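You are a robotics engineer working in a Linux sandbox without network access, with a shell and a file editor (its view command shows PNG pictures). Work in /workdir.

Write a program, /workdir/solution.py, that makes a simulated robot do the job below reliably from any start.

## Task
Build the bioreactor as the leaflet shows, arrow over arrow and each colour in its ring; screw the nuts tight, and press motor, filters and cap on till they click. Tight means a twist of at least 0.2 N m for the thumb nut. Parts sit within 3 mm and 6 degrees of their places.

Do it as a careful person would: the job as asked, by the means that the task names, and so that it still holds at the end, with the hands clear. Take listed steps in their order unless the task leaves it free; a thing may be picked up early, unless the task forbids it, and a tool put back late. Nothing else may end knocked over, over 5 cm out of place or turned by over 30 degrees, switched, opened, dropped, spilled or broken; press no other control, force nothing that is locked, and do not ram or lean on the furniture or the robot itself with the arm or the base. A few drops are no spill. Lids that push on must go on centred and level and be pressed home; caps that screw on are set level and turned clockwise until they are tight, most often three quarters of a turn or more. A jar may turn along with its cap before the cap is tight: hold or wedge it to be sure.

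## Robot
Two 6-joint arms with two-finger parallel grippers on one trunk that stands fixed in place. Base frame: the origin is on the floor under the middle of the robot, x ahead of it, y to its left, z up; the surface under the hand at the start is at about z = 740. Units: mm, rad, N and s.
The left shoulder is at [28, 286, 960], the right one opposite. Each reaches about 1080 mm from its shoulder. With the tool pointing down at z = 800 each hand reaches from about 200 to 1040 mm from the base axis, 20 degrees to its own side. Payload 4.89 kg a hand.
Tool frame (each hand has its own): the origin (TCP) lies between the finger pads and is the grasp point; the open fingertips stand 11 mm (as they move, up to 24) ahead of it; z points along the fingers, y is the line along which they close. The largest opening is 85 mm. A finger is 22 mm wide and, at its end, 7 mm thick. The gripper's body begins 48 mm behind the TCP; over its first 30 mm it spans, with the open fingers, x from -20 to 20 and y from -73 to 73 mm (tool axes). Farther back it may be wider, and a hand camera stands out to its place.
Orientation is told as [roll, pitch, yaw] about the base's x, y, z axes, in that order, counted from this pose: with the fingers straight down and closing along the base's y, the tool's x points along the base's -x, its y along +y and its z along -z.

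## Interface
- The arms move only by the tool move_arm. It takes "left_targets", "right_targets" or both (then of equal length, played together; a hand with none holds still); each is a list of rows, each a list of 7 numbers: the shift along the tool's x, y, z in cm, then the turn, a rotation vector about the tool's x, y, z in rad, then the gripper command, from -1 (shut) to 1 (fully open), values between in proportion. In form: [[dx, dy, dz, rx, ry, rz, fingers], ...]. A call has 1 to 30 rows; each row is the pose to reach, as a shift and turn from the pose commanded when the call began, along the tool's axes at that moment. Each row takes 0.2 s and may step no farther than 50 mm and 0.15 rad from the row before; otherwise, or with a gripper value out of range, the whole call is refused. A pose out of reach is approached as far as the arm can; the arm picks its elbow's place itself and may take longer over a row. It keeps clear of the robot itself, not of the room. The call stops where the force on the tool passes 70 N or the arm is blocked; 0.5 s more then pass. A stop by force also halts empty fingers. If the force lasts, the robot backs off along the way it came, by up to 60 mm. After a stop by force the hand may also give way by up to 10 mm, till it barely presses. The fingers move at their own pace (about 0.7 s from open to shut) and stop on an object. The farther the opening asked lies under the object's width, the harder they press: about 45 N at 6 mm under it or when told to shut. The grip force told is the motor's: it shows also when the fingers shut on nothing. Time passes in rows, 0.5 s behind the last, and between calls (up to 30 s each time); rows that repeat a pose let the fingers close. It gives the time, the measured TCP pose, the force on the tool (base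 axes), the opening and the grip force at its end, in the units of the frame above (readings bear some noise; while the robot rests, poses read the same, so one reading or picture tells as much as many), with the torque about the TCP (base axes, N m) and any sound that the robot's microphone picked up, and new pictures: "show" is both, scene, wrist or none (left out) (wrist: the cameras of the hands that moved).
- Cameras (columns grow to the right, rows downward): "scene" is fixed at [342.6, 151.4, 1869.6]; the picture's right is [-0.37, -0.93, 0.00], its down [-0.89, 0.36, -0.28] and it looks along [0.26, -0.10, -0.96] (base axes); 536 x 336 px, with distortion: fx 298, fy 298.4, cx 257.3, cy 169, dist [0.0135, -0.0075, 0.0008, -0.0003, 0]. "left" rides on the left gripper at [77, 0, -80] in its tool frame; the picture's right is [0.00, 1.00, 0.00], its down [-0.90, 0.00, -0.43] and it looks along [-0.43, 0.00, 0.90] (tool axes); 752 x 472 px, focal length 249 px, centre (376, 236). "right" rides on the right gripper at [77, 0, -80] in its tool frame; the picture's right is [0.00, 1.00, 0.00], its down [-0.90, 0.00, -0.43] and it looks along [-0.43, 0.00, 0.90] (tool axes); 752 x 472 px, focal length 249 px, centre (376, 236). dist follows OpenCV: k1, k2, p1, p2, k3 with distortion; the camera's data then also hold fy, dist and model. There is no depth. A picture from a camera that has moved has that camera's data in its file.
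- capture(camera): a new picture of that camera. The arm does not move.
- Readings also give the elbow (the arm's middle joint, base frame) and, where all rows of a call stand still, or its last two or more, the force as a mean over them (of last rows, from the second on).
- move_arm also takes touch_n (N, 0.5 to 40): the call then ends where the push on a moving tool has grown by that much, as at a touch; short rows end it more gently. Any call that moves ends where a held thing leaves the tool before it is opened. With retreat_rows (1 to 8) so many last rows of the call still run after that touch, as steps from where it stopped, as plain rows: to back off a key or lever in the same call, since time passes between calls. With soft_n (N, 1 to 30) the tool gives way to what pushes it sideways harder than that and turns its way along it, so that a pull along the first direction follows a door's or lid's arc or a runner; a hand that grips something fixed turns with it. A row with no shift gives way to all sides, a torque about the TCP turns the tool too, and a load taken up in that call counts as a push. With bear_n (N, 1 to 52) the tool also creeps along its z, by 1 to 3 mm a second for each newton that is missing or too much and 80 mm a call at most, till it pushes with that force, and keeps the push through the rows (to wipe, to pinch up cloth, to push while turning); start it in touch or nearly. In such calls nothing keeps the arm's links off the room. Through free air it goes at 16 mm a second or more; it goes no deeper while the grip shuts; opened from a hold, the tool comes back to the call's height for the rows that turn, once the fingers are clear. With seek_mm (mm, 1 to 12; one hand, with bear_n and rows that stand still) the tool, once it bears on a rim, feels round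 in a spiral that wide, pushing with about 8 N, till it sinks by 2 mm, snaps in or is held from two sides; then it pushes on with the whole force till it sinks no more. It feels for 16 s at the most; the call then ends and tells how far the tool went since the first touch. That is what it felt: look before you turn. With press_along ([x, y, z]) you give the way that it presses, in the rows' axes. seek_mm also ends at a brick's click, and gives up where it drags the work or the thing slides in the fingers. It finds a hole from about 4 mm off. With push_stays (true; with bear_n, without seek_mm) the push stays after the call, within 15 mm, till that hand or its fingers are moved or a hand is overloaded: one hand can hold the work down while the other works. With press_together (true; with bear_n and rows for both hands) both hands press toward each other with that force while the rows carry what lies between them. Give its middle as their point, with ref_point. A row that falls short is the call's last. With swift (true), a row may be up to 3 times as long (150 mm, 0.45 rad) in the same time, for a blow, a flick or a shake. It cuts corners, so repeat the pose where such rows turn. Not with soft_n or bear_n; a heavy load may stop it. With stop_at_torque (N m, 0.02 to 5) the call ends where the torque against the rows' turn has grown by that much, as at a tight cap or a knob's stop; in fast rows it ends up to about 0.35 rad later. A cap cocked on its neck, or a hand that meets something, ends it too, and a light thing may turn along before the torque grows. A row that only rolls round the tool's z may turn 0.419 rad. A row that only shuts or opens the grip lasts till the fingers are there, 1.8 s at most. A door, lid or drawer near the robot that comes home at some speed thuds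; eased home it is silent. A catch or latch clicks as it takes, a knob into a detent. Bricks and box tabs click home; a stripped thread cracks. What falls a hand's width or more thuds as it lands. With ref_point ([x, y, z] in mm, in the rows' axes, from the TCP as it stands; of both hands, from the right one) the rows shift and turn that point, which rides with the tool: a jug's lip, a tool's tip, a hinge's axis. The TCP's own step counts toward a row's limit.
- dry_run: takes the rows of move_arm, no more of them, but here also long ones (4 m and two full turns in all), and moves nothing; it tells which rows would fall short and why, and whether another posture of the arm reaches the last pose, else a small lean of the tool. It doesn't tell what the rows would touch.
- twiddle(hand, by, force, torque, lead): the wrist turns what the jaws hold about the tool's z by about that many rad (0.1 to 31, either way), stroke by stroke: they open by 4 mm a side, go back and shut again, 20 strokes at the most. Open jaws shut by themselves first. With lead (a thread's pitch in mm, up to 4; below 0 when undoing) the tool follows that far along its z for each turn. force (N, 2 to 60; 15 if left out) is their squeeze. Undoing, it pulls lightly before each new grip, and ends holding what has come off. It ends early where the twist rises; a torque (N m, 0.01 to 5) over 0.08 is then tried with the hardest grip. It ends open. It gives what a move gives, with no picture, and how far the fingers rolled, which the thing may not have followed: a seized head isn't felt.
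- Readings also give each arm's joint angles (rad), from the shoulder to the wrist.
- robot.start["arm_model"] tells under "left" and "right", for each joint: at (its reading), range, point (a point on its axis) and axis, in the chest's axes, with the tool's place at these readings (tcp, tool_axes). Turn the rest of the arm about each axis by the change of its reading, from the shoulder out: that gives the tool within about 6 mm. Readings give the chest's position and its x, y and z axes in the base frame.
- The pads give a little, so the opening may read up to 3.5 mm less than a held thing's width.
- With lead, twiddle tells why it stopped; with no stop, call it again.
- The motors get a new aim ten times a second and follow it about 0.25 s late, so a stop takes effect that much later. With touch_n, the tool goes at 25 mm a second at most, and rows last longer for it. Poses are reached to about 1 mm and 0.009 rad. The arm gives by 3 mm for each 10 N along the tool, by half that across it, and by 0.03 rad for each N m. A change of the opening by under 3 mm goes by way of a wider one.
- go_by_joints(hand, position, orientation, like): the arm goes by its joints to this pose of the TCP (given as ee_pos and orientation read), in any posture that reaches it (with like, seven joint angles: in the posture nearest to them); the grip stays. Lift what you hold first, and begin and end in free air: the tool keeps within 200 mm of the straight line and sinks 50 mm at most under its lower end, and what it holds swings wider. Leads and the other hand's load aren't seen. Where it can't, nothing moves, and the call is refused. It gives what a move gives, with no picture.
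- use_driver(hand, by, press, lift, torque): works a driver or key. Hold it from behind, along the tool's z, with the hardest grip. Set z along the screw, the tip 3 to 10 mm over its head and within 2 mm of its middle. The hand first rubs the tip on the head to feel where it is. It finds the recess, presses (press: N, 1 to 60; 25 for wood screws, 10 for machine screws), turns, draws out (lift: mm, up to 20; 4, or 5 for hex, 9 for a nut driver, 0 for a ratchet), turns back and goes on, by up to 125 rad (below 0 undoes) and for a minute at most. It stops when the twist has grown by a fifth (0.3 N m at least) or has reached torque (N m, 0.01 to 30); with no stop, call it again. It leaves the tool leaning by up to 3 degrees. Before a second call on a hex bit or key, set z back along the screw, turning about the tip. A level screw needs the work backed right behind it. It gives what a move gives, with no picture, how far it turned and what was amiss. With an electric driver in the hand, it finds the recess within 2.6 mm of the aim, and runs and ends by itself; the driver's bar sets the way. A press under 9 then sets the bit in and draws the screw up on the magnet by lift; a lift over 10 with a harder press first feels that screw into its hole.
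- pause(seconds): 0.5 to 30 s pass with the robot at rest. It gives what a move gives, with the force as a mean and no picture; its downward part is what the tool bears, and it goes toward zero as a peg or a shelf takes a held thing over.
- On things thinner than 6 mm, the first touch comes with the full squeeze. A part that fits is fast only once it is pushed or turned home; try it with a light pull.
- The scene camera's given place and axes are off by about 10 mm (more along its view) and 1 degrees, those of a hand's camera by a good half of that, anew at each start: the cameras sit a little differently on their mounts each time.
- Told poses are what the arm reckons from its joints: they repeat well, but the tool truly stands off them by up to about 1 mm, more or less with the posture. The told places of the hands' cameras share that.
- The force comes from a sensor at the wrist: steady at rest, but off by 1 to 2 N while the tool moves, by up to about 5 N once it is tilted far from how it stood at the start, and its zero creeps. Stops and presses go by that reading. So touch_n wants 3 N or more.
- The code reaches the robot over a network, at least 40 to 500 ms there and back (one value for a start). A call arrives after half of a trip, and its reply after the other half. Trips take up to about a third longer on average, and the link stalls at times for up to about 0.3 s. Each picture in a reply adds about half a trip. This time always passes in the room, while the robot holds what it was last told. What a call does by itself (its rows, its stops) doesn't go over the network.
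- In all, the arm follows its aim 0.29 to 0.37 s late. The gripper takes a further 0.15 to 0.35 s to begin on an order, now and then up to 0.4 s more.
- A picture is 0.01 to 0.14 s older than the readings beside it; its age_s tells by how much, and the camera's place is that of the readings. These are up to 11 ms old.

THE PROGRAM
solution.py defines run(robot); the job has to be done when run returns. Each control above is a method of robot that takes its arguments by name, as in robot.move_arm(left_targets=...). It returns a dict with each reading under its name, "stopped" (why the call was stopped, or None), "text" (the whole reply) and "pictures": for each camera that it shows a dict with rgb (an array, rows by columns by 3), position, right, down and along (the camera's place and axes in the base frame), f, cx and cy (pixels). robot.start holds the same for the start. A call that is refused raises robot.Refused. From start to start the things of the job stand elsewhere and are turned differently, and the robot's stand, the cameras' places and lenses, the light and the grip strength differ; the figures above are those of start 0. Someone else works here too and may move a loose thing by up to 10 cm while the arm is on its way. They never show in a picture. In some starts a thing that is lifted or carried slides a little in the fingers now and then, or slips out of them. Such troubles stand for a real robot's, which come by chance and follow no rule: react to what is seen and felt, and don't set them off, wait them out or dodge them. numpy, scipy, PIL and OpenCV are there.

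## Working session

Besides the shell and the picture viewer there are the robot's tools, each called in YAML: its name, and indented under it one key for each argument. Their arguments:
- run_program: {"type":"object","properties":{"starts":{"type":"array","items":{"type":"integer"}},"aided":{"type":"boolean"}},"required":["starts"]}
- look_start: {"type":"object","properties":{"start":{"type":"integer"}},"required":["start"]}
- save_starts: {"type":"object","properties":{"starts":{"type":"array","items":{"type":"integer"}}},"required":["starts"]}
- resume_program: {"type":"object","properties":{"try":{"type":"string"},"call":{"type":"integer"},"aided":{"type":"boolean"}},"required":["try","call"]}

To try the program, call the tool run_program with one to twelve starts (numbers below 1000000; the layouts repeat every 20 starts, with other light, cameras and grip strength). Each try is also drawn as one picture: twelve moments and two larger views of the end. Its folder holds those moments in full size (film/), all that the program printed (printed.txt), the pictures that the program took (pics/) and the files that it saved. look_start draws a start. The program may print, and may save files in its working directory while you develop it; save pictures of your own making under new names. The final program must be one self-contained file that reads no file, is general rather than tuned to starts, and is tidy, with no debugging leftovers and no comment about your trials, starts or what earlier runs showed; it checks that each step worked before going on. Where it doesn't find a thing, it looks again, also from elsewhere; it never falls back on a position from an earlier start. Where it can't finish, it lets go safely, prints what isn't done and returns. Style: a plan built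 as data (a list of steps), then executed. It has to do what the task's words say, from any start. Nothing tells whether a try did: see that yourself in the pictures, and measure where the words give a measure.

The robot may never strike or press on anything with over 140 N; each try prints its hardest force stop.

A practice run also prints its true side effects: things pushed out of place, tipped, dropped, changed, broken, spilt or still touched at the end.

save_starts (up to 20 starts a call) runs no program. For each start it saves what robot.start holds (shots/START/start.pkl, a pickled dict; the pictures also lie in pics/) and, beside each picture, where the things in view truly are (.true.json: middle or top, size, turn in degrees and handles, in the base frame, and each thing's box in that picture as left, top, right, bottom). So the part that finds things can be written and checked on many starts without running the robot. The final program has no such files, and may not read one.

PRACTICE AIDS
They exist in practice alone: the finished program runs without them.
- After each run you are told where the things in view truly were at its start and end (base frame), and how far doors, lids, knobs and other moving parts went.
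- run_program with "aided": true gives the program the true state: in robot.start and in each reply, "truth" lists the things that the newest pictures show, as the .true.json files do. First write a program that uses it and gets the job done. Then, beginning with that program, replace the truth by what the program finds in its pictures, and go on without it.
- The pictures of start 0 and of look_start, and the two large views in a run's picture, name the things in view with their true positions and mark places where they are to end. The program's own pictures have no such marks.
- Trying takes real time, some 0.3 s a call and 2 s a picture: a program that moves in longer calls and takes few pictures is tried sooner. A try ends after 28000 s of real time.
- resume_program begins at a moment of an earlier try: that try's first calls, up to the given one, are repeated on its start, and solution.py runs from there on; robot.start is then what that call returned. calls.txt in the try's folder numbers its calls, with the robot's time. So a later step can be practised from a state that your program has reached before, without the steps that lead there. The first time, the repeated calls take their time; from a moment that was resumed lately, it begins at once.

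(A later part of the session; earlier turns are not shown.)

```bash
cd /workdir && cat src/f_hand.py src/g_plan.py
```

```text
# ----------------------------------------------------------------------------- the arms

DOWN = turn(y=np.pi)
OPEN = 85.0
HOUSING = Body("housing", [Box(None, 60, 100, -20, 20, -118, -82), Box(None, -58, -30, -20, 20, -124, -82),
                           Tube(None, 40, -190, -98)]).skin(14)


def tool_pose(place, yaw=0.0, pitch=0.0):
    """The tool pointing down, swung forward by pitch and then turned by yaw."""
    return shift(*place) @ turn(z=yaw) @ turn(y=-pitch) @ DOWN


@lru_cache(maxsize=None)
def hand_skin(width):
    return np.vstack([gripper(width).skin(8), HOUSING])


class Trouble(Exception):
    """Something did not go as it should."""


Posture = namedtuple("Posture", "spare bearing roll joints")


class Hand:
    """One arm: what it can reach, and its moves."""

    def __init__(self, robot, name):
        self.robot, self.name = robot, name
        self.side = 1 if name == "left" else -1
        self.shoulder = np.array(robot.start["chest position"]) + robot.start["arm_model"][name]["point"][0]
        self.reply = robot.start
        self.camera = Camera(robot.start["pictures"][name], self.pose)
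        self.opening = OPEN
        self.load, self.load_width = None, 0.0

    def reading(self, key):
        return np.array(self.reply[f"{self.name}_{key}"], float)

    @property
    def pose(self):
        pose = shift(*self.reading("ee_pos"))
        pose[:3, :3] = Rotation.from_euler("xyz", self.reading("orientation")).as_matrix()
        return pose @ DOWN

    @property
    def width(self):
        return float(self.reading("gripper_width"))

    def posture(self, tool):
        """For a tool pose: the reach to spare, the arm's bearing, the wrist's roll, and points along the arm."""
        wrist = tool[:3, 3] - 242 * tool[:3, 2] - self.shoulder
        bearing = np.arctan2(wrist[1], wrist[0]) + self.side * np.arcsin(min(1, 134 / np.hypot(*wrist[:2])))
        ahead, across = np.array([np.cos(bearing), np.sin(bearing), 0]), np.array([-np.sin(bearing), np.cos(bearing), 0])
        link = unit(np.cross(tool[:3, 2], across))
        end = wrist - 100 * link + 127 * self.side * across
        span = np.hypot(end @ ahead, end[2])
        rise = np.arctan2(end[2], end @ ahead) + np.arccos(np.clip((span ** 2 + 425 ** 2 - 392 ** 2) / (850 * span), -1, 1))
        elbow = 425 * (np.cos(rise) * ahead + np.sin(rise) * UP)
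        roll = np.arctan2(np.cross(link, tool[:3, 0]) @ tool[:3, 2], -link @ tool[:3, 0])
        joints = [wrist, wrist - 50 * link, wrist - 100 * link, (wrist - 100 * link + end) / 2, *np.linspace(end, elbow, 7)]
        return Posture(min(816 - span, span - 190, 100 * (3.0 - abs(roll))), bearing, roll, np.array(joints) + self.shoulder)

    def gaps(self, tool, width, bodies, load=None):
        """How far the hand, its arm and its load stay from each of the bodies, and last from the table."""
        skin = carry(tool, hand_skin(round(width)))
        above_table = skin[:, 2].min() - TABLE
        if load:
            skin = np.vstack([skin, carry(tool @ load.pose, part_skin(load.name))])
        joints, gaps = self.posture(tool).joints, []
        for body in bodies:
            own = carry(inverse(body.pose), skin)
            near = np.all((own > body.low - 30) & (own < body.high + 30), 1)
            by_arm = body.gap(joints).min() - 56 if joints[:, 2].min() < body.middle[2] + body.radius + 86 else 30
            gaps.append(min(30, by_arm, body.gap(skin[near]).min() if near.any() else 30))
        return np.array(gaps + [above_table + 4])

    def glide(self, start, goal):
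        """A function that gives the poses from start (0) to goal (1), rolling the way that the wrist allows."""
        ends = []
        for tool in (start, goal):
            frame = tool @ DOWN
            yaw = np.arctan2(frame[1, 0] - frame[0, 1], frame[0, 0] + frame[1, 1])
            posture = self.posture(tool)
            guess = posture.bearing + posture.roll
            ends.append(np.r_[tool[:3, 3], guess + wrap(yaw - guess), rotvec(turn(z=-yaw) @ frame)])

        def between(share):
            v = ends[0] + share * (ends[1] - ends[0])
            return shift(*v[:3]) @ turn(z=v[3]) @ turn(*v[4:]) @ DOWN
        change = ends[1] - ends[0]
        return between, np.linalg.norm(change[:3]), abs(change[3]) + np.linalg.norm(change[4:])

    def path(self, goals, step):
        """Row poses through the goals; long legs start and end gently."""
        poses = [self.pose]
        for goal in goals:
            between, length, angle = self.glide(poses[-1], goal)
            n = int(np.ceil(max(length / step, angle / 0.14, 1e-3)))
            if length > 0.5 or angle > 0.02 or goal is goals[-1]:
                paces = np.r_[0.35, np.ones(n - 1), 0.45, 0.2] if length > 30 and step > 10 else np.ones(n)
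                poses += [between(share) for share in np.cumsum(paces) / paces.sum()]
        return poses[1:]

    def send(self, rows, show="none", **options):
        """One call with these shifts (mm) and turns. Gives the reason for a stop, or None."""
        rows = np.c_[np.array(rows) * [0.1, 0.1, 0.1, 1, 1, 1], np.full(len(rows), 2 * self.opening / OPEN - 1)]
        self.reply = self.robot.move_arm(**{self.name + "_targets": rows.tolist()}, show=show, **options)
        stop = self.reply["stopped"]
        if self.load and ("left the tool" in (stop or "") or self.width < self.load_width - 3):
            lost, self.load = self.load, None
            raise Trouble(f"the {lost.name} slipped out of the fingers")
        return stop

    def play(self, poses, show="none", **options):
        """Runs the row poses, in as many calls as they take. Gives the reason for a stop, or None."""
        origin, stop = self.pose, None
        while poses and not stop:
            rows = []
            for pose in poses[:30]:
                relative = inverse(origin) @ pose
                rows.append([*relative[:3, 3], *rotvec(relative)])
                if np.linalg.norm(rows[-1][3:]) > 2.7:
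                    break
            origin, poses = poses[len(rows) - 1], poses[len(rows):]
            stop = self.send(rows, "none" if poses else show, **options)
        return stop

    def move(self, *goals, step=45, **options):
        return self.play(self.path(goals, step), **options)

    def twist(self, angle, pace, about, start=None, **options):
        """Goes to a start pose close by, then turns clockwise about the upright through a point, by pace a row."""
        own = inverse(self.pose)
        lead = np.zeros(3) if start is None else carry(own, start)
        axis = own[:3, :3] @ -UP
        if axis[2] > 0.9995:
            axis = UP
        else:
            pace, options["ref_point"] = min(pace, 0.14), carry(own, about).tolist()
        count = min(int(np.ceil(abs(angle) / pace)), 29)
        turns = np.sign(angle) * np.minimum(pace * np.arange(start is None, count + 1), abs(angle))
        return self.send([[*lead, *(a * axis)] for a in turns], **options)

    def press(self, force, rows=1, **options):
        """Bears straight down with this force."""
        return self.send([np.zeros(6)] * rows, bear_n=force, press_along=(-self.pose[2, :3]).tolist(), **options)

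    def grip(self, opening, **options):
        self.opening = float(np.clip(opening, 0, OPEN))
        return self.play([self.pose], **options)

    def view(self):
        """The picture that came with the last move, or else a new one."""
        if self.name not in (self.reply.get("pictures") or {}):
            self.play([self.pose], show="wrist")
        return View(self.reply["pictures"][self.name], self.camera, gripper(self.width, self.pose))


# ----------------------------------------------------------------------------- the plan

Grip = namedtuple("Grip", "z width depth side", defaults=(0.0,))
Step = namedtuple("Step", "action part base seat entry grip", defaults=(None,) * 4)


def port_step(part, grip):
    depth = seat_depth(part)
    return Step("set", part, "head plate", (*PORTS[RACKED[part]], 12 - depth), depth, grip)


# A step: what is done; the part; what it sits on, and where in that thing's frame; how far above its seat it
# begins to engage; where it is gripped (height, width, fingertips' depth below that, offset from the axis).
PLAN = [
    *[Step("set", f"{c} bottle", "stand", (*RINGS[c], DECK), 14, Grip(66, 24, 5.5)) for c in ("yellow", "green", "blue")],
    Step("set", "vessel", "stand", (0, 0, DECK), 18, Grip(88, 10, 14, 57)),
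    Step("set", "gasket", "vessel", (0, 0, 81), 9, Grip(10.5, 15, 4, 54.5)),
    Step("set", "head plate", "stand", (0, 0, 117), 20, Grip(19, 44, 5.5)),
    *[Step("screw", nut, "head plate", (*xy, 14), 6, Grip(10.5, 27, 6)) for nut, xy in zip(NUTS, STUDS)],
    Step("tighten", "nuts"),
    Step("set", "stirrer", "head plate", (0, 0, -72), 97, Grip(110, 29, 7.5)),
    port_step("temperature probe", Grip(101, 16, 8)),
    port_step("oxygen probe", Grip(101, 16, 8)),
    port_step("acidity probe", Grip(101, 16, 8)),
    port_step("sampling pipe", Grip(84, 16, 7)),
    port_step("sparger", Grip(96, 16, 7)),
    port_step("condenser", Grip(55, 20, 8)),
    Step("click", "motor", "stirrer", (0, 0, 118), 10, Grip(37, 31, 9)),
    Step("click", "cap", "sampling pipe", (0, 0, 91), 10, Grip(13, 13, 6)),
    Step("click", "air filter", "sparger", (0, 0, 103), 10, Grip(26, 6, 4.5)),
    Step("click", "exhaust filter", "condenser", (0, 0, 64), 10, Grip(26, 6, 4.5)),
]
STEPS = {step.part: step for step in PLAN if step.grip}

# Tool poses (x, y, z, yaw in degrees) from which the whole table is seen, and where an idle hand waits.
SURVEY = dict(left=[(760, 420, 1060, -20), (770, 170, 1060, -90), (520, 150, 1040, 0), (600, 300, 1040, 90), (520, 480, 1040, 10)],
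              right=[(520, -170, 1040, 0), (780, -190, 1060, 80), (850, -380, 1030, 150), (790, -430, 1040, 0),
                     (620, -280, 1040, -90), (520, -480, 1040, -15)])
PARKING = dict(left=(440, 560, 1060, 10), right=(440, -560, 1060, -10))


# ----------------------------------------------------------------------------- choosing grasps and ways

PICK_MARGIN, RELEASE_MARGIN = 12.0, 6.0
FLIGHT = TABLE + 140
Transfer = namedtuple("Transfer", "cost hand grasp pick place")


def raised(pose, by):
    return shift(z=by) @ pose


def grasp_pose(grip, pitch, side=1):
    """The tool in the part's frame; a pitched finger's lowest corner stays where an upright one's tip would be."""
    rise = grip.depth * (np.cos(pitch) - 1) + 11 * abs(np.sin(pitch))
    return shift(y=side * grip.side, z=grip.z + rise) @ turn(y=-pitch) @ DOWN @ shift(z=grip.depth - fingertip(grip.width))


def lift_height(name):
    return 15 + seat_depth(name) if name in RACKED else 25


def levelled(pose):
    """The same pose of a round part, spun about its axis so that its y is level."""
    if lean(pose) < 0.05:
        return pose
    return pose @ turn(z=np.arctan2(pose[2, 1], pose[2, 0]))


def stance_cost(hand, tool, width, lift, bodies):
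    """How awkward it is to come down to a tool pose, and to rise from it by lift; infinite where it can't be done."""
    if tool[2, 2] > -0.45:
        return np.inf
    postures = [hand.posture(raised(tool, z)) for z in (0, lift)]
    spare = min(p.spare for p in postures)
    if spare < 4:
        return np.inf
    gaps = hand.gaps(tool, width, bodies)
    for z in (15, 40) if gaps.min() > 0.5 else ():
        gaps = np.minimum(gaps, hand.gaps(raised(tool, z), width, bodies))
    if gaps.min() <= 0.5:
        return np.inf
    return 12 * np.exp(-gaps / 4).sum() + 4 * np.exp(-spare / 25) + 0.25 * abs(postures[0].roll) + 10 * (1 + tool[2, 2])


def plan_transfer(hands, body, goal, step, bodies):
    """The best way for one hand to take a part and bring it to a goal pose, or None."""
    grip, spins = step.grip, [turn(z=a) for a in np.radians(np.arange(0, 360, 10))]
    keyed = not body.round
    start = body.pose if keyed else levelled(body.pose)
    lift = lift_height(body.name)
    ways = []
    for pitch in np.radians([0, 12, -12, 24, -24, 36, -36, 48, -48, 60, -60]):
        surcharge = 6 * abs(pitch) + 2 * (pitch < 0)
        if ways and min(w.cost for w in ways) < 2 * surcharge + 6:
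            break
        for hand, side in product(hands, (1, -1) if grip.side else (1,)):
            grasp = grasp_pose(grip, pitch, side)
            if body.at(np.eye(4)).gap(carry(grasp, hand_skin(grip.width + 6))).min() < 0.5:
                continue
            picks = np.array([stance_cost(hand, start @ s @ grasp, grip.width + PICK_MARGIN, lift, bodies)
                              + 40 * abs((start @ s)[2, 1]) for s in spins])
            if not np.isfinite(picks).any():
                continue
            places = np.array([stance_cost(hand, goal @ s @ grasp, grip.width + RELEASE_MARGIN, step.entry + 25, bodies)
                               for s in spins])
            i = np.argmin(picks + places) if keyed else np.argmin(picks)
            k = i if keyed else np.argmin(places)
            ways.append(Transfer(picks[i] + places[k] + surcharge, hand, spins[i] @ grasp if keyed else grasp,
                                 start @ spins[i] @ grasp, goal @ spins[k] @ grasp))
    return min((w for w in ways if np.isfinite(w.cost)), key=lambda w: w.cost, default=None)


def within_reach(hand, tool):
    """The tool pose, drawn in toward the shoulder as far as it takes to reach it."""
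    inward = unit((hand.shoulder - tool[:3, 3]) * [1, 1, 0])
    for _ in range(40):
        if hand.posture(tool).spare > 3:
            break
        tool = shift(*(5 * inward)) @ tool
    return tool


def plan_route(hand, goal, bodies):
    """Two poses by way of which the hand gets to the goal: up, across as low as is safe, and down."""
    start, width = hand.pose, max(hand.width, hand.opening)
    skin = hand_skin(round(width))
    if hand.load:
        skin = np.vstack([skin, carry(hand.load.pose, part_skin(hand.load.name))])
    low = max(start[2, 3], goal[2, 3])
    if np.linalg.norm((goal - start)[:2, 3]) > 60:
        low = max(low, *(FLIGHT - (skin @ tool[2, :3]).min() for tool in (start, goal)))
    routes = []
    for z in low + np.arange(0, 260, 20):
        corners = [start, *(within_reach(hand, raised(tool, z - tool[2, 3])) for tool in (start, goal)), goal]
        margin = np.inf
        for leg in (1, 0, 2):
            between, length, angle = hand.glide(*corners[leg:leg + 2])
            for share in np.linspace(0, 1, int(length / 20 + angle / 0.15) + 2) if margin > -30 else ():
                tool = between(share)
                wanted = 20 if leg == 1 else min(3, np.linalg.norm((tool - corners[3 * (leg // 2)])[:2, 3]) - 3)
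                margin = min(margin, hand.gaps(tool, width, bodies, hand.load).min() - wanted)
        routes.append((margin, corners[1:3]))
        if margin >= 0:
            break
    margin, corners = max(routes, key=lambda route: route[0])
    if margin < -16:
        raise Trouble("there is no clear way")
    return corners
```

```bash
cd /workdir && cat src/h_build.py
```

```text
# ----------------------------------------------------------------------------- building

SURE = 0.45
ATTEMPTS = 4
TIGHT = 0.35
BULKY = ("stand", "rack", "leaflet", "head plate")
NEAR = np.array([2, 2, 0.01, 1e-5, 1e-5, 0.02])
CLOSE = np.array([3, 3, 0.15, 1e-5, 1e-5, 0.03])
IN_HAND = np.array([3, 0.5, 3, 0.02, 0.1, 0.02])


def note(*words):
    print(*words)


class Builder:
    """Carries out the plan, step by step, and checks each step."""

    def __init__(self, robot):
        self.hands = [Hand(robot, "right"), Hand(robot, "left")]
        self.scene = Scene()
        self.built, self.done, self.stances = ["stand"], [], {}
        self.busy, self.origin, self.bias = self.hands[0], None, None

    # ---- getting about

    def travel(self, hand, goal, **options):
        """Brings the hand to a pose by a clear way, with the other hand parked."""
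        for other in self.hands:
            x, y, z, yaw = PARKING[other.name]
            if other is not hand and np.linalg.norm(other.pose[:3, 3] - [x, y, z]) > 100:
                other.opening = OPEN
                self.go(other, tool_pose((x, y, z), np.radians(yaw)))
        self.go(hand, goal, **options)

    def go(self, hand, goal, **options):
        for _ in range(2):
            obstacles = self.scene.but(hand.load.name) if hand.load else self.scene.but()
            stop = hand.move(*plan_route(hand, goal, obstacles), goal, **options)
            off = inverse(goal) @ hand.pose
            if stop:
                raise Trouble(f"the {hand.name} arm was stopped on its way: {stop}")
            if np.linalg.norm(off[:3, 3]) < 8 and np.linalg.norm(rotvec(off)) < 0.06:
                return
        raise Trouble(f"the {hand.name} arm fell short")

    # ---- looking

    def tour(self, variant=0):
        """Views of the whole table; each variant sees it from other places."""
        views = []
        for hand in self.hands:
            hand.opening = OPEN
            for x, y, z, yaw in SURVEY[hand.name]:
                goal = tool_pose((x + 35 * variant, y - 40 * hand.side * variant, z), np.radians(yaw - 25 * variant))
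                self.travel(hand, within_reach(hand, goal), show="wrist")
                views.append(hand.view())
        return views

    def calibrate(self, views):
        """Finds how both cameras sit on the hands, from the fingers and from things that both of them see."""
        for hand in self.hands:
            prepare_camera([view for view in views if view.camera is hand.camera])
        mosaic = Mosaic(views)
        landmarks = [self.scene.find_standing(name, mosaic) for name in ("stand", "rack", "head plate", "gasket", "blue bottle")]
        landmarks = [body for trust, body in landmarks if trust > 0.3]
        fit(landmarks, views, landmarks, reaches=(6, 4, 3, 2, 1.5), calibrate=True)

    def survey(self):
        """Finds everything on the table, anew or for the first time; looks again from elsewhere for what is missing."""
        scene, views = self.scene, [hand.view() for hand in self.hands]
        stand = scene.bodies.get("stand")
        for variant in range(3):
            views += self.tour(variant)
            if variant == 0 and stand is None:
                self.calibrate(views)
            elif variant == 0:
                self.confirm(views)
            self.locate([name for name in SHAPES if name not in scene.bodies], views)
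            missing = [name for name in SHAPES if name not in scene.bodies and name != "strip"]
            if not missing:
                break
        if stand and "stand" in scene.bodies:
            self.move_assembly(scene["stand"].pose @ inverse(stand.pose), but="stand")
        if missing:
            raise Trouble("not found: " + ", ".join(missing))

    def confirm(self, views):
        """Keeps the loose things that the views show where they were, and forgets the others."""
        scene = self.scene
        for body in scene.but(*self.built[1:]):
            freedom = FREE / 4 if lean(body.pose) > 0.1 else NEAR
            trust, found = scene.best(body.name, [body.pose], views, freedom, slack=np.inf)
            note("confirm", body.name, round(trust, 2), found and (found.place - body.place).round(1))
            del scene.bodies[body.name]
            if trust > SURE:
                scene.add(found, views)

    def locate(self, names, views):
        """Searches the views for these things, wherever and however they lie."""
        scene, plain, masked = self.scene, Mosaic(views), None
        for name in names:
            found = [(0.0, None)]
            if name in STEPS and STEPS[name].base in self.built:
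                found.append(scene.best(name, [self.goal(STEPS[name])], views, NEAR, slack=np.inf))
            if name in RACKED and "rack" in scene.bodies:
                hole = scene["rack"].pose @ shift(*RACK_HOLES[RACKED[name]], RACK_TOP - seat_depth(name))
                trust, body = scene.best(name, [hole], views, NEAR, slack=np.inf)
                found.append((trust + 0.15, body))
            elif name in BULKY:
                found.append(scene.find_standing(name, plain))
            elif name in MARKS:
                masked = masked or Mosaic(views, [body for body in scene.but(name) if body.name in BULKY])
                found.append(scene.find_standing(name, masked))
            if max(trust for trust, _ in found) < SURE + 0.1 and name in STEPS and name != "vessel":
                found.append(scene.find_fallen(name, plain))
            trust, body = max(found, key=lambda entry: entry[0])
            note("locate", name, [round(t, 2) for t, _ in found[1:]], body and body.place.round(1), body and round(np.degrees(lean(body.pose))))
            if trust > SURE:
                scene.add(body, views)
        if all(name in names and name in scene.bodies for name in ("air filter", "exhaust filter")):
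            poses = [scene["air filter"].pose, scene["exhaust filter"].pose]
            poses.sort(key=lambda pose: -colour_support(scene["air filter"].at(pose), views, scene.but("exhaust filter"), ["green"]))
            scene["air filter"].pose, scene["exhaust filter"].pose = poses

    def goal(self, step):
        return self.scene[step.base].pose @ shift(*step.seat)

    def move_assembly(self, change, but=None):
        for name in self.built:
            if name != but:
                self.scene[name].pose = change @ self.scene[name].pose

    def refit(self, body, view, freedom, hiding=()):
        """The body as a close view shows it, and how far that is to be trusted."""
        body, others = body.at(body.pose), self.scene.but(body.name) + list(hiding)
        tilted = lean(body.pose) > 0.1
        views = [view] + (self.scene.witnesses.get(body.name, []) if tilted else [])
        fit([body], views, others, FREE / 4 if tilted else freedom, (5, 3, 2, 1.5))
        trust = edge_support(body, [view], others)[0]
        note("  refit", body.name, round(trust, 2), (body.place - self.scene[body.name].place).round(2), round(heading(body.pose) - heading(self.scene[body.name].pose), 4))
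        return body, trust

    def track(self, base, view, hiding=()):
        """Follows the whole assembly as a close view shows it, and then the thing that the next part sits on."""
        scene = self.scene
        anchor = "head plate" if "head plate" in self.built else "stand"
        body, trust = self.refit(scene[anchor], view, CLOSE, hiding)
        if trust < 0.3:
            raise Trouble(f"the {anchor} is not where it was")
        self.move_assembly(body.pose @ inverse(scene[anchor].pose))
        if base != anchor:
            scene.bodies[base] = self.refit(scene[base], view, NEAR / 2, hiding)[0]

    # ---- taking a part

    def pick(self, step, way):
        hand, grip, scene = way.hand, step.grip, self.scene
        body = scene[step.part].at(way.pick @ inverse(way.grasp))
        hand.opening = grip.width + PICK_MARGIN
        top = carry(body.pose, part_skin(body.name))[:, 2].max()
        above = top - carry(way.pick, [0, 0, fingertip(grip.width)])[2] + 12
        self.travel(hand, within_reach(hand, raised(way.pick, above + 20)), show="wrist")
        for heights in ((above, 0), (0,)):
            view = hand.view()
            body, trust = self.refit(body, view, CLOSE)
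            if trust < 0.35:
                raise Trouble(f"the {body.name} is not where it was")
            tool = body.pose @ way.grasp
            if np.linalg.norm((tool - hand.pose)[:3, 3]) > 1.2:
                if hand.move(*[raised(tool, z) for z in heights], step=5, touch_n=5, show="wrist" if heights[0] else "none"):
                    raise Trouble(f"the fingers met something at the {body.name}")
        self.origin, held = body.pose, inverse(hand.pose) @ body.pose
        self.bias = inverse(body.pose) @ self.as_held(body, view, grip, [(0, 0, 0), (0, 2, 0), (0, -2, 0)])[1]
        hand.grip(0)
        if abs(hand.width - grip.width) > 4:
            raise Trouble(f"the fingers missed the {body.name}")
        hand.load_width = hand.width
        hand.load = body.at(shift(y=-carry(held, carry(way.grasp, [0, 0, fingertip(grip.width)]))[1]) @ held)
        hand.move(raised(hand.pose, lift_height(body.name)), step=12)

    # ---- putting it in its place

    def as_held(self, body, view, grip, slides):
        """The best fit of a part between the fingers, begun from each slide (x, z, swing), with its support."""
        pivot = view.hand.pose @ shift(z=fingertip(grip.width) - grip.depth)
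        others, fits = self.scene.but(body.name), []
        for x, z, swing in slides:
            slid = body.at(pivot @ shift(x, 0, z) @ turn(y=swing) @ inverse(pivot) @ body.pose)
            fit([slid], [view], others, IN_HAND, (5, 3, 2, 1.5), pivot)
            fits.append((edge_support(slid, [view], others)[0], slid.pose))
        return max(fits, key=lambda entry: entry[0])

    def aim(self, hand, step, seat):
        """From a view of the held part over its seat, the tool pose that seats it."""
        view = hand.view()
        held = hand.load.at(hand.pose @ hand.load.pose @ self.bias)
        unmoved = edge_support(held, [view], self.scene.but(held.name))[0]
        support, pose = self.as_held(held, view, step.grip, product((0, -3, 3), (0, 3, 6, 9), (0, -0.1, 0.1)))
        pivot = hand.pose @ shift(z=fingertip(step.grip.width) - step.grip.depth)
        change = inverse(pivot) @ pose @ inverse(held.pose) @ pivot
        note("  in hand", round(unmoved, 2), round(support, 2), change[:3, 3].round(2), rotvec(change).round(3))
        if support > unmoved + 0.12:
            hand.load = held.at(inverse(hand.pose) @ pose @ inverse(self.bias))
        self.scene.bodies[held.name] = held.at(hand.pose @ hand.load.pose)
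        self.track(step.base, view)
        return self.scene[step.base].pose @ seat @ inverse(hand.load.pose)

    def lower(self, hand, tool, entry):
        """Lowers the tool until it touches; gives its height over the seated pose."""
        heights = [hand.pose[2, 3] - tool[2, 3]]
        while heights[-1] > -3:
            careful = heights[-1] < 8 or entry - 4 < heights[-1] < entry + 6
            heights.append(heights[-1] - (1.2 if careful else 4))
        hand.play([raised(tool, z) for z in heights[1:]], touch_n=5)
        note("  lowered", (hand.pose - tool)[:3, 3].round(2))
        return hand.pose[2, 3] - tool[2, 3]

    def insert(self, hand, step, seat):
        tool = self.scene[step.base].pose @ seat @ inverse(hand.load.pose)
        self.travel(hand, raised(tool, step.entry + 16), show="wrist")
        for _ in range(3):
            tool = self.aim(hand, step, seat)
            hand.move(raised(tool, step.entry + 7), step=5, show="wrist")
            tool = self.aim(hand, step, seat)
            slack = 5 if step.action == "click" else 2.5
            left = self.lower(hand, tool, step.entry)
            if left > slack:
                hand.press(8, seek_mm=3)
                left = hand.pose[2, 3] - tool[2, 3]
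                note("  sought", (hand.pose - tool)[:3, 3].round(2))
            if left < slack:
                return
            hand.move(raised(hand.pose, step.entry + 16 - left), step=8, show="wrist")
        raise Trouble(f"the {step.part} does not go in")

    def click(self, hand, step):
        for force in (12, 20, 30, 40):
            hand.press(force, rows=6)
            if "click" in hand.reply["text"]:
                return
        raise Trouble(f"the {step.part} did not click")

    def wind(self, hand, step, angle, squeeze, pace, torque, **options):
        """Turns a nut clockwise by an angle, stroke by stroke. Gives how far it went, and whether the torque ended it."""
        nut, others = self.goal(step) @ shift(z=-step.entry), self.scene.but(step.part)
        height = (nut @ shift(z=4) @ grasp_pose(step.grip, lean(hand.pose @ DOWN)))[2, 3]
        axis, wide = carry(hand.pose, [0, 0, fingertip(step.grip.width) - step.grip.depth]), step.grip.width + 8

        def room(sense):
            start = raised(hand.pose, height - hand.pose[2, 3])
            for swing in np.arange(0.1, 6.05, 0.1):
                tool = shift(*axis) @ turn(z=-sense * swing) @ shift(*-axis) @ start
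                if hand.posture(tool).spare < 8 or hand.gaps(tool, wide, others).min() < 1.5:
                    break
            return swing - 0.1

        turned = 0.0
        while turned < angle - 0.1:
            wanted = min(angle - turned, 29 * pace)
            if room(1) < min(wanted, 2.5):
                start = np.r_[hand.pose[:2, 3], height]
                hand.grip(wide)
                hand.twist(-min(room(-1), angle - turned - room(1) + 0.2), 0.4, axis, start)
            if room(1) < 0.2:
                raise Trouble(f"there is no room to turn the {step.part}")
            if hand.opening != step.grip.width - squeeze:
                hand.grip(step.grip.width - squeeze)
            if abs(hand.width - step.grip.width) > 2 or hand.reading("grip_force") < 3:
                raise Trouble(f"the fingers missed the {step.part}")
            roll = hand.posture(hand.pose).roll
            stop = hand.twist(min(room(1), wanted), pace, axis, stop_at_torque=torque, **options)
            turned += max(roll - hand.posture(hand.pose).roll, 0.1)
            if stop:
                return turned, True
        return turned, False

    def screw(self, hand, step):
        """Starts a nut on its thread and runs it down to just over the plate."""
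        hand.load = None
        turned = self.wind(hand, step, 8, 2.8, 0.4, 0.12, bear_n=3)[0]
        turned += self.wind(hand, step, 32 - turned, 2.8, 0.4, 0.12)[0]
        note("  run down", turned)
        self.stances[step.part] = hand, inverse(self.scene["head plate"].pose) @ hand.pose

    def tighten(self):
        """Draws the nuts up in turn, until none of them gives any more."""
        firm = 0
        for visit, name in enumerate(4 * (NUTS[-1:] + NUTS[:-1])):
            step, (hand, stance) = STEPS[name], self.stances[name]
            self.busy, hand.opening = hand, step.grip.width + 8
            if visit:
                self.travel(hand, raised(self.scene["head plate"].pose @ stance, 25), show="wrist")
                self.track("head plate", hand.view())
            if hand.move(self.scene["head plate"].pose @ stance, step=8, touch_n=5):
                raise Trouble(f"the fingers met something at the {name}")
            loose = self.wind(hand, step, 45, 2.8, 0.2, 0.12, bear_n=3)[0] if visit < 3 else 0
            turned, tight = self.wind(hand, step, 8, 8, 0.04, TIGHT)
            note("  tightened", name, loose, turned, tight)
            self.stances[name] = hand, inverse(self.scene["head plate"].pose) @ hand.pose
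            self.release(hand, step)
            firm = (firm + 1 if loose + turned < 0.4 else 1) if tight else 0
            if firm == len(NUTS):
                return
        raise Trouble("the nuts do not get tight")

    def release(self, hand, step):
        hand.load = None
        hand.grip(max(hand.width, step.grip.width) + RELEASE_MARGIN if hand.opening < hand.width - 1 or hand.width < 1 else hand.opening)
        hand.move(raised(hand.pose, 55), step=15, show="wrist")

    def mount(self, step):
        scene = self.scene
        way = plan_transfer(self.hands, scene[step.part], self.goal(step), step, scene.but(step.part))
        if way is None:
            raise Trouble(f"no hand can bring the {step.part} to its place")
        note("step", step.part, way.hand.name, round(way.cost, 1), "pitch", round(np.degrees(lean(way.grasp @ DOWN))))
        seat = inverse(scene[step.base].pose) @ way.place @ inverse(way.grasp)
        self.busy = way.hand
        self.pick(step, way)
        self.insert(way.hand, step, seat)
        if step.action == "click":
            self.click(way.hand, step)
        if step.action == "screw":
            self.screw(way.hand, step)
            seat = seat @ shift(z=-step.entry)
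        self.release(way.hand, step)
        scene[step.part].pose = scene[step.base].pose @ seat
        view = way.hand.view()
        self.track(step.base, view)
        scene[step.part].pose = scene[step.base].pose @ seat
        body, trust = self.refit(scene[step.part], view, NEAR)
        scene.bodies[step.part] = body
        self.built.append(step.part)

    def do(self, step):
        self.tighten() if step.action == "tighten" else self.mount(step)
        self.done.append(step.part)

    def let_go(self, step):
        """Puts what the hand still holds back where it was taken, and lifts the hand clear."""
        hand = self.busy
        if hand.load:
            tool, lift = self.origin @ inverse(hand.load.pose), lift_height(step.part)
            self.travel(hand, raised(tool, lift))
            if self.lower(hand, tool, lift - 15) > 5:
                hand.press(8, seek_mm=4)
            self.scene[step.part].pose = hand.pose @ hand.load.pose
        self.release(hand, step)

    def run(self):
        self.survey()
        for step in PLAN:
            for attempt in range(ATTEMPTS):
                if step.part in self.done:
                    break
                try:
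                    self.do(step)
                except Trouble as trouble:
                    print(f"{step.part}: {trouble}")
                    self.let_go(STEPS.get(step.part, STEPS[NUTS[0]]))
                    if attempt == ATTEMPTS - 1:
                        raise
                    self.survey()


def run(robot):
    try:
        Builder(robot).run()
    except Trouble as trouble:
        print("Not done:", trouble)
```

```bash
cd /workdir && cat devlog.py mk.py lg tmp/sub.py dev.py tools.py
```

```text
# ---- development wrapper (not part of the final program)
import pickle as _pk, base64 as _b64, traceback as _tb, time as _time
class _Log:
    def __init__(s,r):
        s._r=r; s.start=r.start; s.Refused=r.Refused; s.n=_N0; s.f=open('calls.log','w'); s.p=open('replies.pkl','wb'); s.keep(None,None,r.start)
    def keep(s,name,k,o):
        o=dict(o); o['pictures']={c:{**p,'rgb':cv2.imencode('.png',p['rgb'])[1]} for c,p in (o.get('pictures') or {}).items()}
        _pk.dump((s.n,name,k,o),s.p); s.p.flush()
    def __getattr__(s,name):
        fn=getattr(s._r,name)
        def call(**k):
            o=fn(**k); s.n+=1; s.keep(name,k,o)
            h=k.get('hand') or k.get('camera') or ('left' if 'left_targets' in k else 'right')
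            opt=' '.join(f'{a}={np.round(b,2) if isinstance(b,(list,float)) else b}' for a,b in k.items() if not a.endswith('_targets') and b!='none')
            rows=k.get(h+'_targets')
            line=f"#{s.n} {name if name!='move_arm' else ''}{h[0]} {opt}"
            if rows: line+=f" n={len(rows)} {[round(v,2) for v in rows[-1]]}".replace(', ',',').replace('-0.0,','0,').replace('0.0,','0,')
            if h+'_ee_pos' in o:
                line+=f" -> t={o['time']} p={o[h+'_ee_pos']} o={o[h+'_orientation']} F={o[h+'_force']} T={o[h+'_torque']} w={o[h+'_gripper_width']} g={o[h+'_grip_force']}".replace(', ',',')
                ex=[l for l in o['text'].split('\n') if l and not l.startswith(('left_','right_','time','chest','left joints','right joints','pictures','stopped'))]
                if o['stopped']: line+=f" STOP={o['stopped'].split(';')[0]}"
                if ex: line+=f" {ex}"
            s.f.write(line+'\n'); s.f.flush()
            return o
        return call
def print(*a): note('PRINT',*a); __builtins__['print'](*a) if isinstance(__builtins__,dict) else __builtins__.print(*a)
def note(*a):
    _LOG.f.write('   >> '+' '.join(str(x) for x in a)+'\n'); _LOG.f.flush()
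_do=Builder.do
def _save(self,part):
    st=dict(n=_LOG.n,part=part,poses={k:b.pose for k,b in self.scene.bodies.items()},built=list(self.built),done=list(self.done),stances={k:(h.name,p) for k,(h,p) in self.stances.items()},cams={h.name:(h.camera.mount,h.camera.grey,h.opening) for h in self.hands})
    _pk.dump(st,open(f'state_{_LOG.n:04d}.pkl','wb')); note('STATE',_LOG.n,part,'cpu',round(_time.process_time()),'wall',round(_time.time()-_T0))
_survey=Builder.survey
def _survey2(self):
    if _STATE and _LOG.n==_N0 and not _RESURVEY: return
    if self.scene.bodies: _save(self,'survey')
    return _survey(self)
Builder.survey=_survey2
def _do2(self,step):
    if any(w in step.part for w in _SKIP.get(_KEY,())): self.done.append(step.part); return
    _save(self,step.part)
    if step.part==_UNTIL or step.part==_UNTILS.get(_KEY): raise SystemError('until')
    return _do(self,step)
Builder.do=_do2
_init=Builder.__init__
def _init2(self,robot):
    if _STATE:
        st=_pk.loads(_b64.b64decode(_STATE)); robot.start={**st['start'],**{k:v for k,v in robot.start.items() if k!='pictures'},'pictures':st['start']['pictures']}
    _init(self,robot); globals()['_B']=self
    if _STATE:
        self.scene.bodies={k:Body(k,SHAPES[k],np.array(p)) for k,p in st['poses'].items()}; self.built=st['built']; self.done=st['done']; self.stances={k:([h for h in self.hands if h.name==n][0],np.array(p)) for k,(n,p) in st['stances'].items()}
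        for h in self.hands:
            m,g,h.opening=st['cams'][h.name]; h.camera.mount=np.array(m); h.camera.grey=np.array(g,np.float32); h.reply={**h.reply,'pictures':{}}
Builder.__init__=_init2
_run=run
def run(robot):
    global _LOG,_T0,_KEY
    _KEY=round(robot.start['left_ee_pos'][0])
    _T0=_time.time()
    np.set_printoptions(precision=3,suppress=True,linewidth=170)
    _LOG=_Log(robot)
    try: _run(_LOG)
    except SystemError: pass
    except Exception: note(_tb.format_exc()); print(_tb.format_exc()[-600:])
    note('END wall',round(_time.time()-_T0))
"""mk.py [until=PART] [resume=RUN:CALL] [extra=file]  -> development solution.py"""
import sys,glob,pickle,base64,numpy as np
a=dict(x.split('=',1) for x in sys.argv[1:])
s=''.join(open(f).read() for f in sorted(glob.glob('/workdir/src/*.py')))
state=None; n0=0
if 'resume' in a:
    run,n=a['resume'].split(':'); n0=int(n)
    st=pickle.load(open(f'/workdir/runs/{run}/state_{int(a.get("state",n0)):04d}.pkl','rb'))
    s0=pickle.load(open('/workdir/shots/0/start.pkl','rb'))
    def plain(x):
        if isinstance(x,np.ndarray): return x.tolist()
        if isinstance(x,dict): return {k:plain(v) for k,v in x.items()}
        if isinstance(x,(list,tuple)): return [plain(v) for v in x]
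        return x
    st['start']={'arm_model':s0['arm_model'],'chest position':s0['chest position'],'pictures':{c:{k:v for k,v in p.items() if k!='rgb'} for c,p in s0['pictures'].items()}}
    state=base64.b64encode(pickle.dumps(plain(st))).decode()
key=lambda n: round(pickle.load(open(f'/workdir/shots/{n}/start.pkl','rb'))['left_ee_pos'][0])
s+=f"\n_SKIP={ {key(k[4:]):v.split(',') for k,v in a.items() if k.startswith('skip')} }\n_UNTILS={ {key(k[5:]):v for k,v in a.items() if k.startswith('until') and k!='until'} }\n"
if 'extra' in a: s+='\n'+open(a['extra']).read()
s+=f"\n_STATE={state!r}\n_N0={n0}\n_UNTIL={a.get('until')!r}\n_RESURVEY={'resurvey' in a or (state is not None and st['part']=='survey')}\n"+open('/workdir/devlog.py').read()
open('/workdir/solution.py','w').write(s)
compile(s,'solution.py','exec')
#!/bin/bash
# lg RUN [from-pattern]  : compact log
python3 - "$@" <<'PY'
import sys,re
L=open(f'/workdir/runs/{sys.argv[1]}/calls.log').read().split('\n')
a=sys.argv[2] if len(sys.argv)>2 else ''; b=sys.argv[3] if len(sys.argv)>3 else None
i=next((k for k,l in enumerate(L) if a in l),0); j=next((k for k,l in enumerate(L) if k>i and b and b in l),len(L))
for l in L[i:j]:
    if 'w=85.' in l and 'STOP' not in l: continue
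    if '>> confirm' in l and float(re.search(r' (\d\.\d+) ',l).group(1))>0.45: continue
    l=l.replace('stopped in row ','').replace('the force on the tool changed by as much as was asked','touch').replace('show=wrist ','P ').replace('np.float64','')
    l=re.sub(r'\((left|right) hand\): ','',l); l=re.sub(r'press_along=\[[^]]*\] ','',l); l=re.sub(r' +',' ',l)
    l=re.sub(r'T=\[[^,]*,[^,]*,([^]]*)\]',r'Tz=\1',l)
    print(l[:290])
PY
def sub(p,a,b,c=1):
    p='/workdir/src/'+p if '/' not in p and p[1]=='_' else p
    s=open(p).read(); assert a in s,(p,a); open(p,'w').write(s.replace(a,b) if c==0 else s.replace(a,b,c))
def between(p,a,b,new):
    p='/workdir/src/'+p
    s=open(p).read(); i=s.index(a); j=s.index(b,i) if b else len(s); open(p,'w').write(s[:i]+new+s[j:])
import glob,sys,pickle,os
sys.path.insert(0,'/workdir')
import tools as TL
_src=''.join(open(f).read() for f in sorted(glob.glob('/workdir/src/*.py')))
open('/workdir/tmp/all_src.py','w').write(_src)
exec(compile(_src,'/workdir/tmp/all_src.py','exec'))
np.set_printoptions(precision=2,suppress=True,linewidth=170)
MOUNT=np.eye(4); MOUNT[:3,3]=[77,0,-80]
_a=np.arcsin(0.43); MOUNT[:3,:3]=np.array([[0,1,0],[-np.cos(_a),0,-np.sin(_a)],[-np.sin(_a),0,np.cos(_a)]]).T
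def hand_pose(o,h):
    T=shift(*o[h+'_ee_pos']); T[:3,:3]=Rotation.from_euler('xyz',o[h+'_orientation']).as_matrix()@np.diag([-1.,1,-1]); return T
def mk(p,cam,o,h): return View(p,cam,gripper(o[h+'_gripper_width'],hand_pose(o,h)))
def dm(c):
    T=inverse(MOUNT)@c.mount; return np.r_[T[:3,3],1000*rotvec(T)]
def draw(v,bodies,others=(),s=3,box=None,pad=15):
    E=[visible_edges(b,v,others)[1] for b in bodies]
    U=np.vstack(E)
    if box is None:
        if not len(U): return np.zeros((50,50,3),np.uint8)
        lo=np.maximum(U.min(0)-pad,0).astype(int); hi=(U.max(0)+pad).astype(int); box=(*lo,*hi)
    im=v.rgb[box[1]:box[3],box[0]:box[2],::-1]
    if s<0: s=-s/max(im.shape[:2])
    im=cv2.resize((255*(im/255.)**0.8).astype(np.uint8),None,fx=s,fy=s,interpolation=cv2.INTER_CUBIC)
    for u in U:
        q=(u-box[:2]+0.5)*s-0.5; cv2.circle(im,(int(round(q[0])),int(round(q[1]))),1,(255,255,0),-1)
    return im
def show(b): return f"{b.name}: {b.place} yaw {np.degrees(heading(b.pose)):.2f} lean {np.degrees(lean(b.pose)):.2f}"
def replies(run):
    out=[]
    with open(f'/workdir/runs/{run}/replies.pkl','rb') as f:
        while True:
            try: n,name,k,o=pickle.load(f)
            except EOFError: break
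            for p in o['pictures'].values(): p['rgb']=cv2.imdecode(p['rgb'],1)
            out.append((n,name,k,o))
    return out
class Replay:
    """Fake robot that plays back a run's replies."""
    Refused=ValueError
    def __init__(s,run):
        s.R=replies(run); s.start=s.R[0][3]; s.i=0
    def __getattr__(s,name):
        def call(**k):
            s.i+=1; return s.R[s.i][3]
        return call
def state(run,n):
    st=pickle.load(open(f'/workdir/runs/{run}/state_{n:04d}.pkl','rb'))
    S=Scene(); S.bodies={k:Body(k,SHAPES[k],np.array(p)) for k,p in st['poses'].items()}
    class C: pass
    cams={}
    for h,(m,g,_) in st['cams'].items():
        c=C(); c.mount=m; c.grey=g; cams[h]=c
    return S,cams
def viewof(R,n,cams):
    o=[r for r in R if r[0]==n][0][3]; h=[c for c in o['pictures'] if c!='scene'][0]
    return mk(o['pictures'][h],cams[h],o,h)
def poseof(R,n,h): return hand_pose([r for r in R if r[0]==n][0][3],h)
import pickle,numpy as np,cv2,sys
def load(run,n):
    p,o=pickle.load(open(f'/workdir/runs/{run}/{n}.pkl','rb')); return p
def mont(ims,cols,out,labels=None):
    ims=[i.copy() for i in ims]
    if labels:
        for i,l in zip(ims,labels): cv2.putText(i,str(l),(5,20),0,0.6,(0,255,255),2)
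    h=max(i.shape[0] for i in ims); w=max(i.shape[1] for i in ims)
    ims=[cv2.copyMakeBorder(i,0,h-i.shape[0],0,w-i.shape[1],0) for i in ims]
    while len(ims)%cols: ims.append(ims[0]*0)
    cv2.imwrite(out,np.vstack([np.hstack(ims[r:r+cols]) for r in range(0,len(ims),cols)]))
def crops(run,names,out,box=(226,100,526,350),s=2.2,cols=2,flip=True):
    ims=[]
    for n in names:
        im=load(run,n)['rgb'][box[1]:box[3],box[0]:box[2],::-1]
        if flip: im=im[::-1,::-1]
        ims.append(cv2.resize(im,None,fx=s,fy=s,interpolation=cv2.INTER_CUBIC))
    mont(ims,cols,out,names)
from scipy.spatial.transform import Rotation as Rot
def pose(p,m):
    R=np.array([p['right'],p['down'],p['along']]).T
    u,_,vt=np.linalg.svd(R); R=u@vt
    return p['position']+R@m[:3], R@Rot.from_rotvec(m[3:6]).as_matrix()
def proj(p,m,X):
    c,R=pose(p,m); q=(np.asarray(X,float)-c)@R
    return np.stack([p['cx']+p['f']*q[...,0]/q[...,2],p['cy']+p['f']*q[...,1]/q[...,2]],-1)
def plane(p,m,O,U,V,ur,vr,s,grid=5):
    u=np.arange(ur[0],ur[1],1/s); v=np.arange(vr[1],vr[0],-1/s)
    X=np.array(O,float)+u[None,:,None]*np.array(U)+v[:,None,None]*np.array(V)
    uv=proj(p,m,X).astype(np.float32)
    im=cv2.remap(p['rgb'][:,:,::-1].copy(),uv[...,0],uv[...,1],cv2.INTER_CUBIC)
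    im=(255*(im/255.)**0.75).astype(np.uint8)
    if grid:
        for a in range(int(np.ceil(ur[0]/grid))*grid,int(ur[1]),grid):
            x=int(round((a-ur[0])*s))
            for b in range(int(np.ceil(vr[0]/grid))*grid,int(vr[1]),grid):
                y=int(round((vr[1]-b)*s)); cv2.circle(im,(x,y),1,(255,255,0) if a and b else (0,0,255),-1)
            if a%(2*grid)==0: cv2.putText(im,str(a),(x-8,im.shape[0]-3),0,0.35,(0,255,255),1)
        for b in range(int(np.ceil(vr[0]/grid))*grid,int(vr[1]),grid):
            if b%(2*grid)==0: cv2.putText(im,str(b),(1,int(round((vr[1]-b)*s))+3),0,0.35,(0,255,255),1)
    return im
def side(p,m,xy,z0,ur,vr,s,grid=5):
    c,R=pose(p,m); d=np.array([xy[0]-c[0],xy[1]-c[1],0]); d/=np.linalg.norm(d)
    return plane(p,m,[xy[0],xy[1],z0],[d[1],-d[0],0],[0,0,1],ur,vr,s,grid)
def top(p,m,xy,z,yaw,ur,vr,s,grid=5):
    a=np.radians(yaw)
    return plane(p,m,[xy[0],xy[1],z],[np.cos(a),np.sin(a),0],[-np.sin(a),np.cos(a),0],ur,vr,s,grid)
def tri(obs):
    A=np.zeros((3,3)); b=np.zeros(3)
    for p,m,uv in obs:
        c,R=pose(p,m); d=R@np.array([(uv[0]-p['cx'])/p['f'],(uv[1]-p['cy'])/p['f'],1]); d/=np.linalg.norm(d)
        M=np.eye(3)-np.outer(d,d); A+=M; b+=M@c
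    X=np.linalg.solve(A,b)
    return X,[np.round(proj(p,m,X)-uv,1) for p,m,uv in obs]
ML=np.array([1.083,-2.91,5.97,-.0093,.0056,-.0071])
MR=np.array([-2.55,1.75,-2.75,.0076,.0055,.0019])
```

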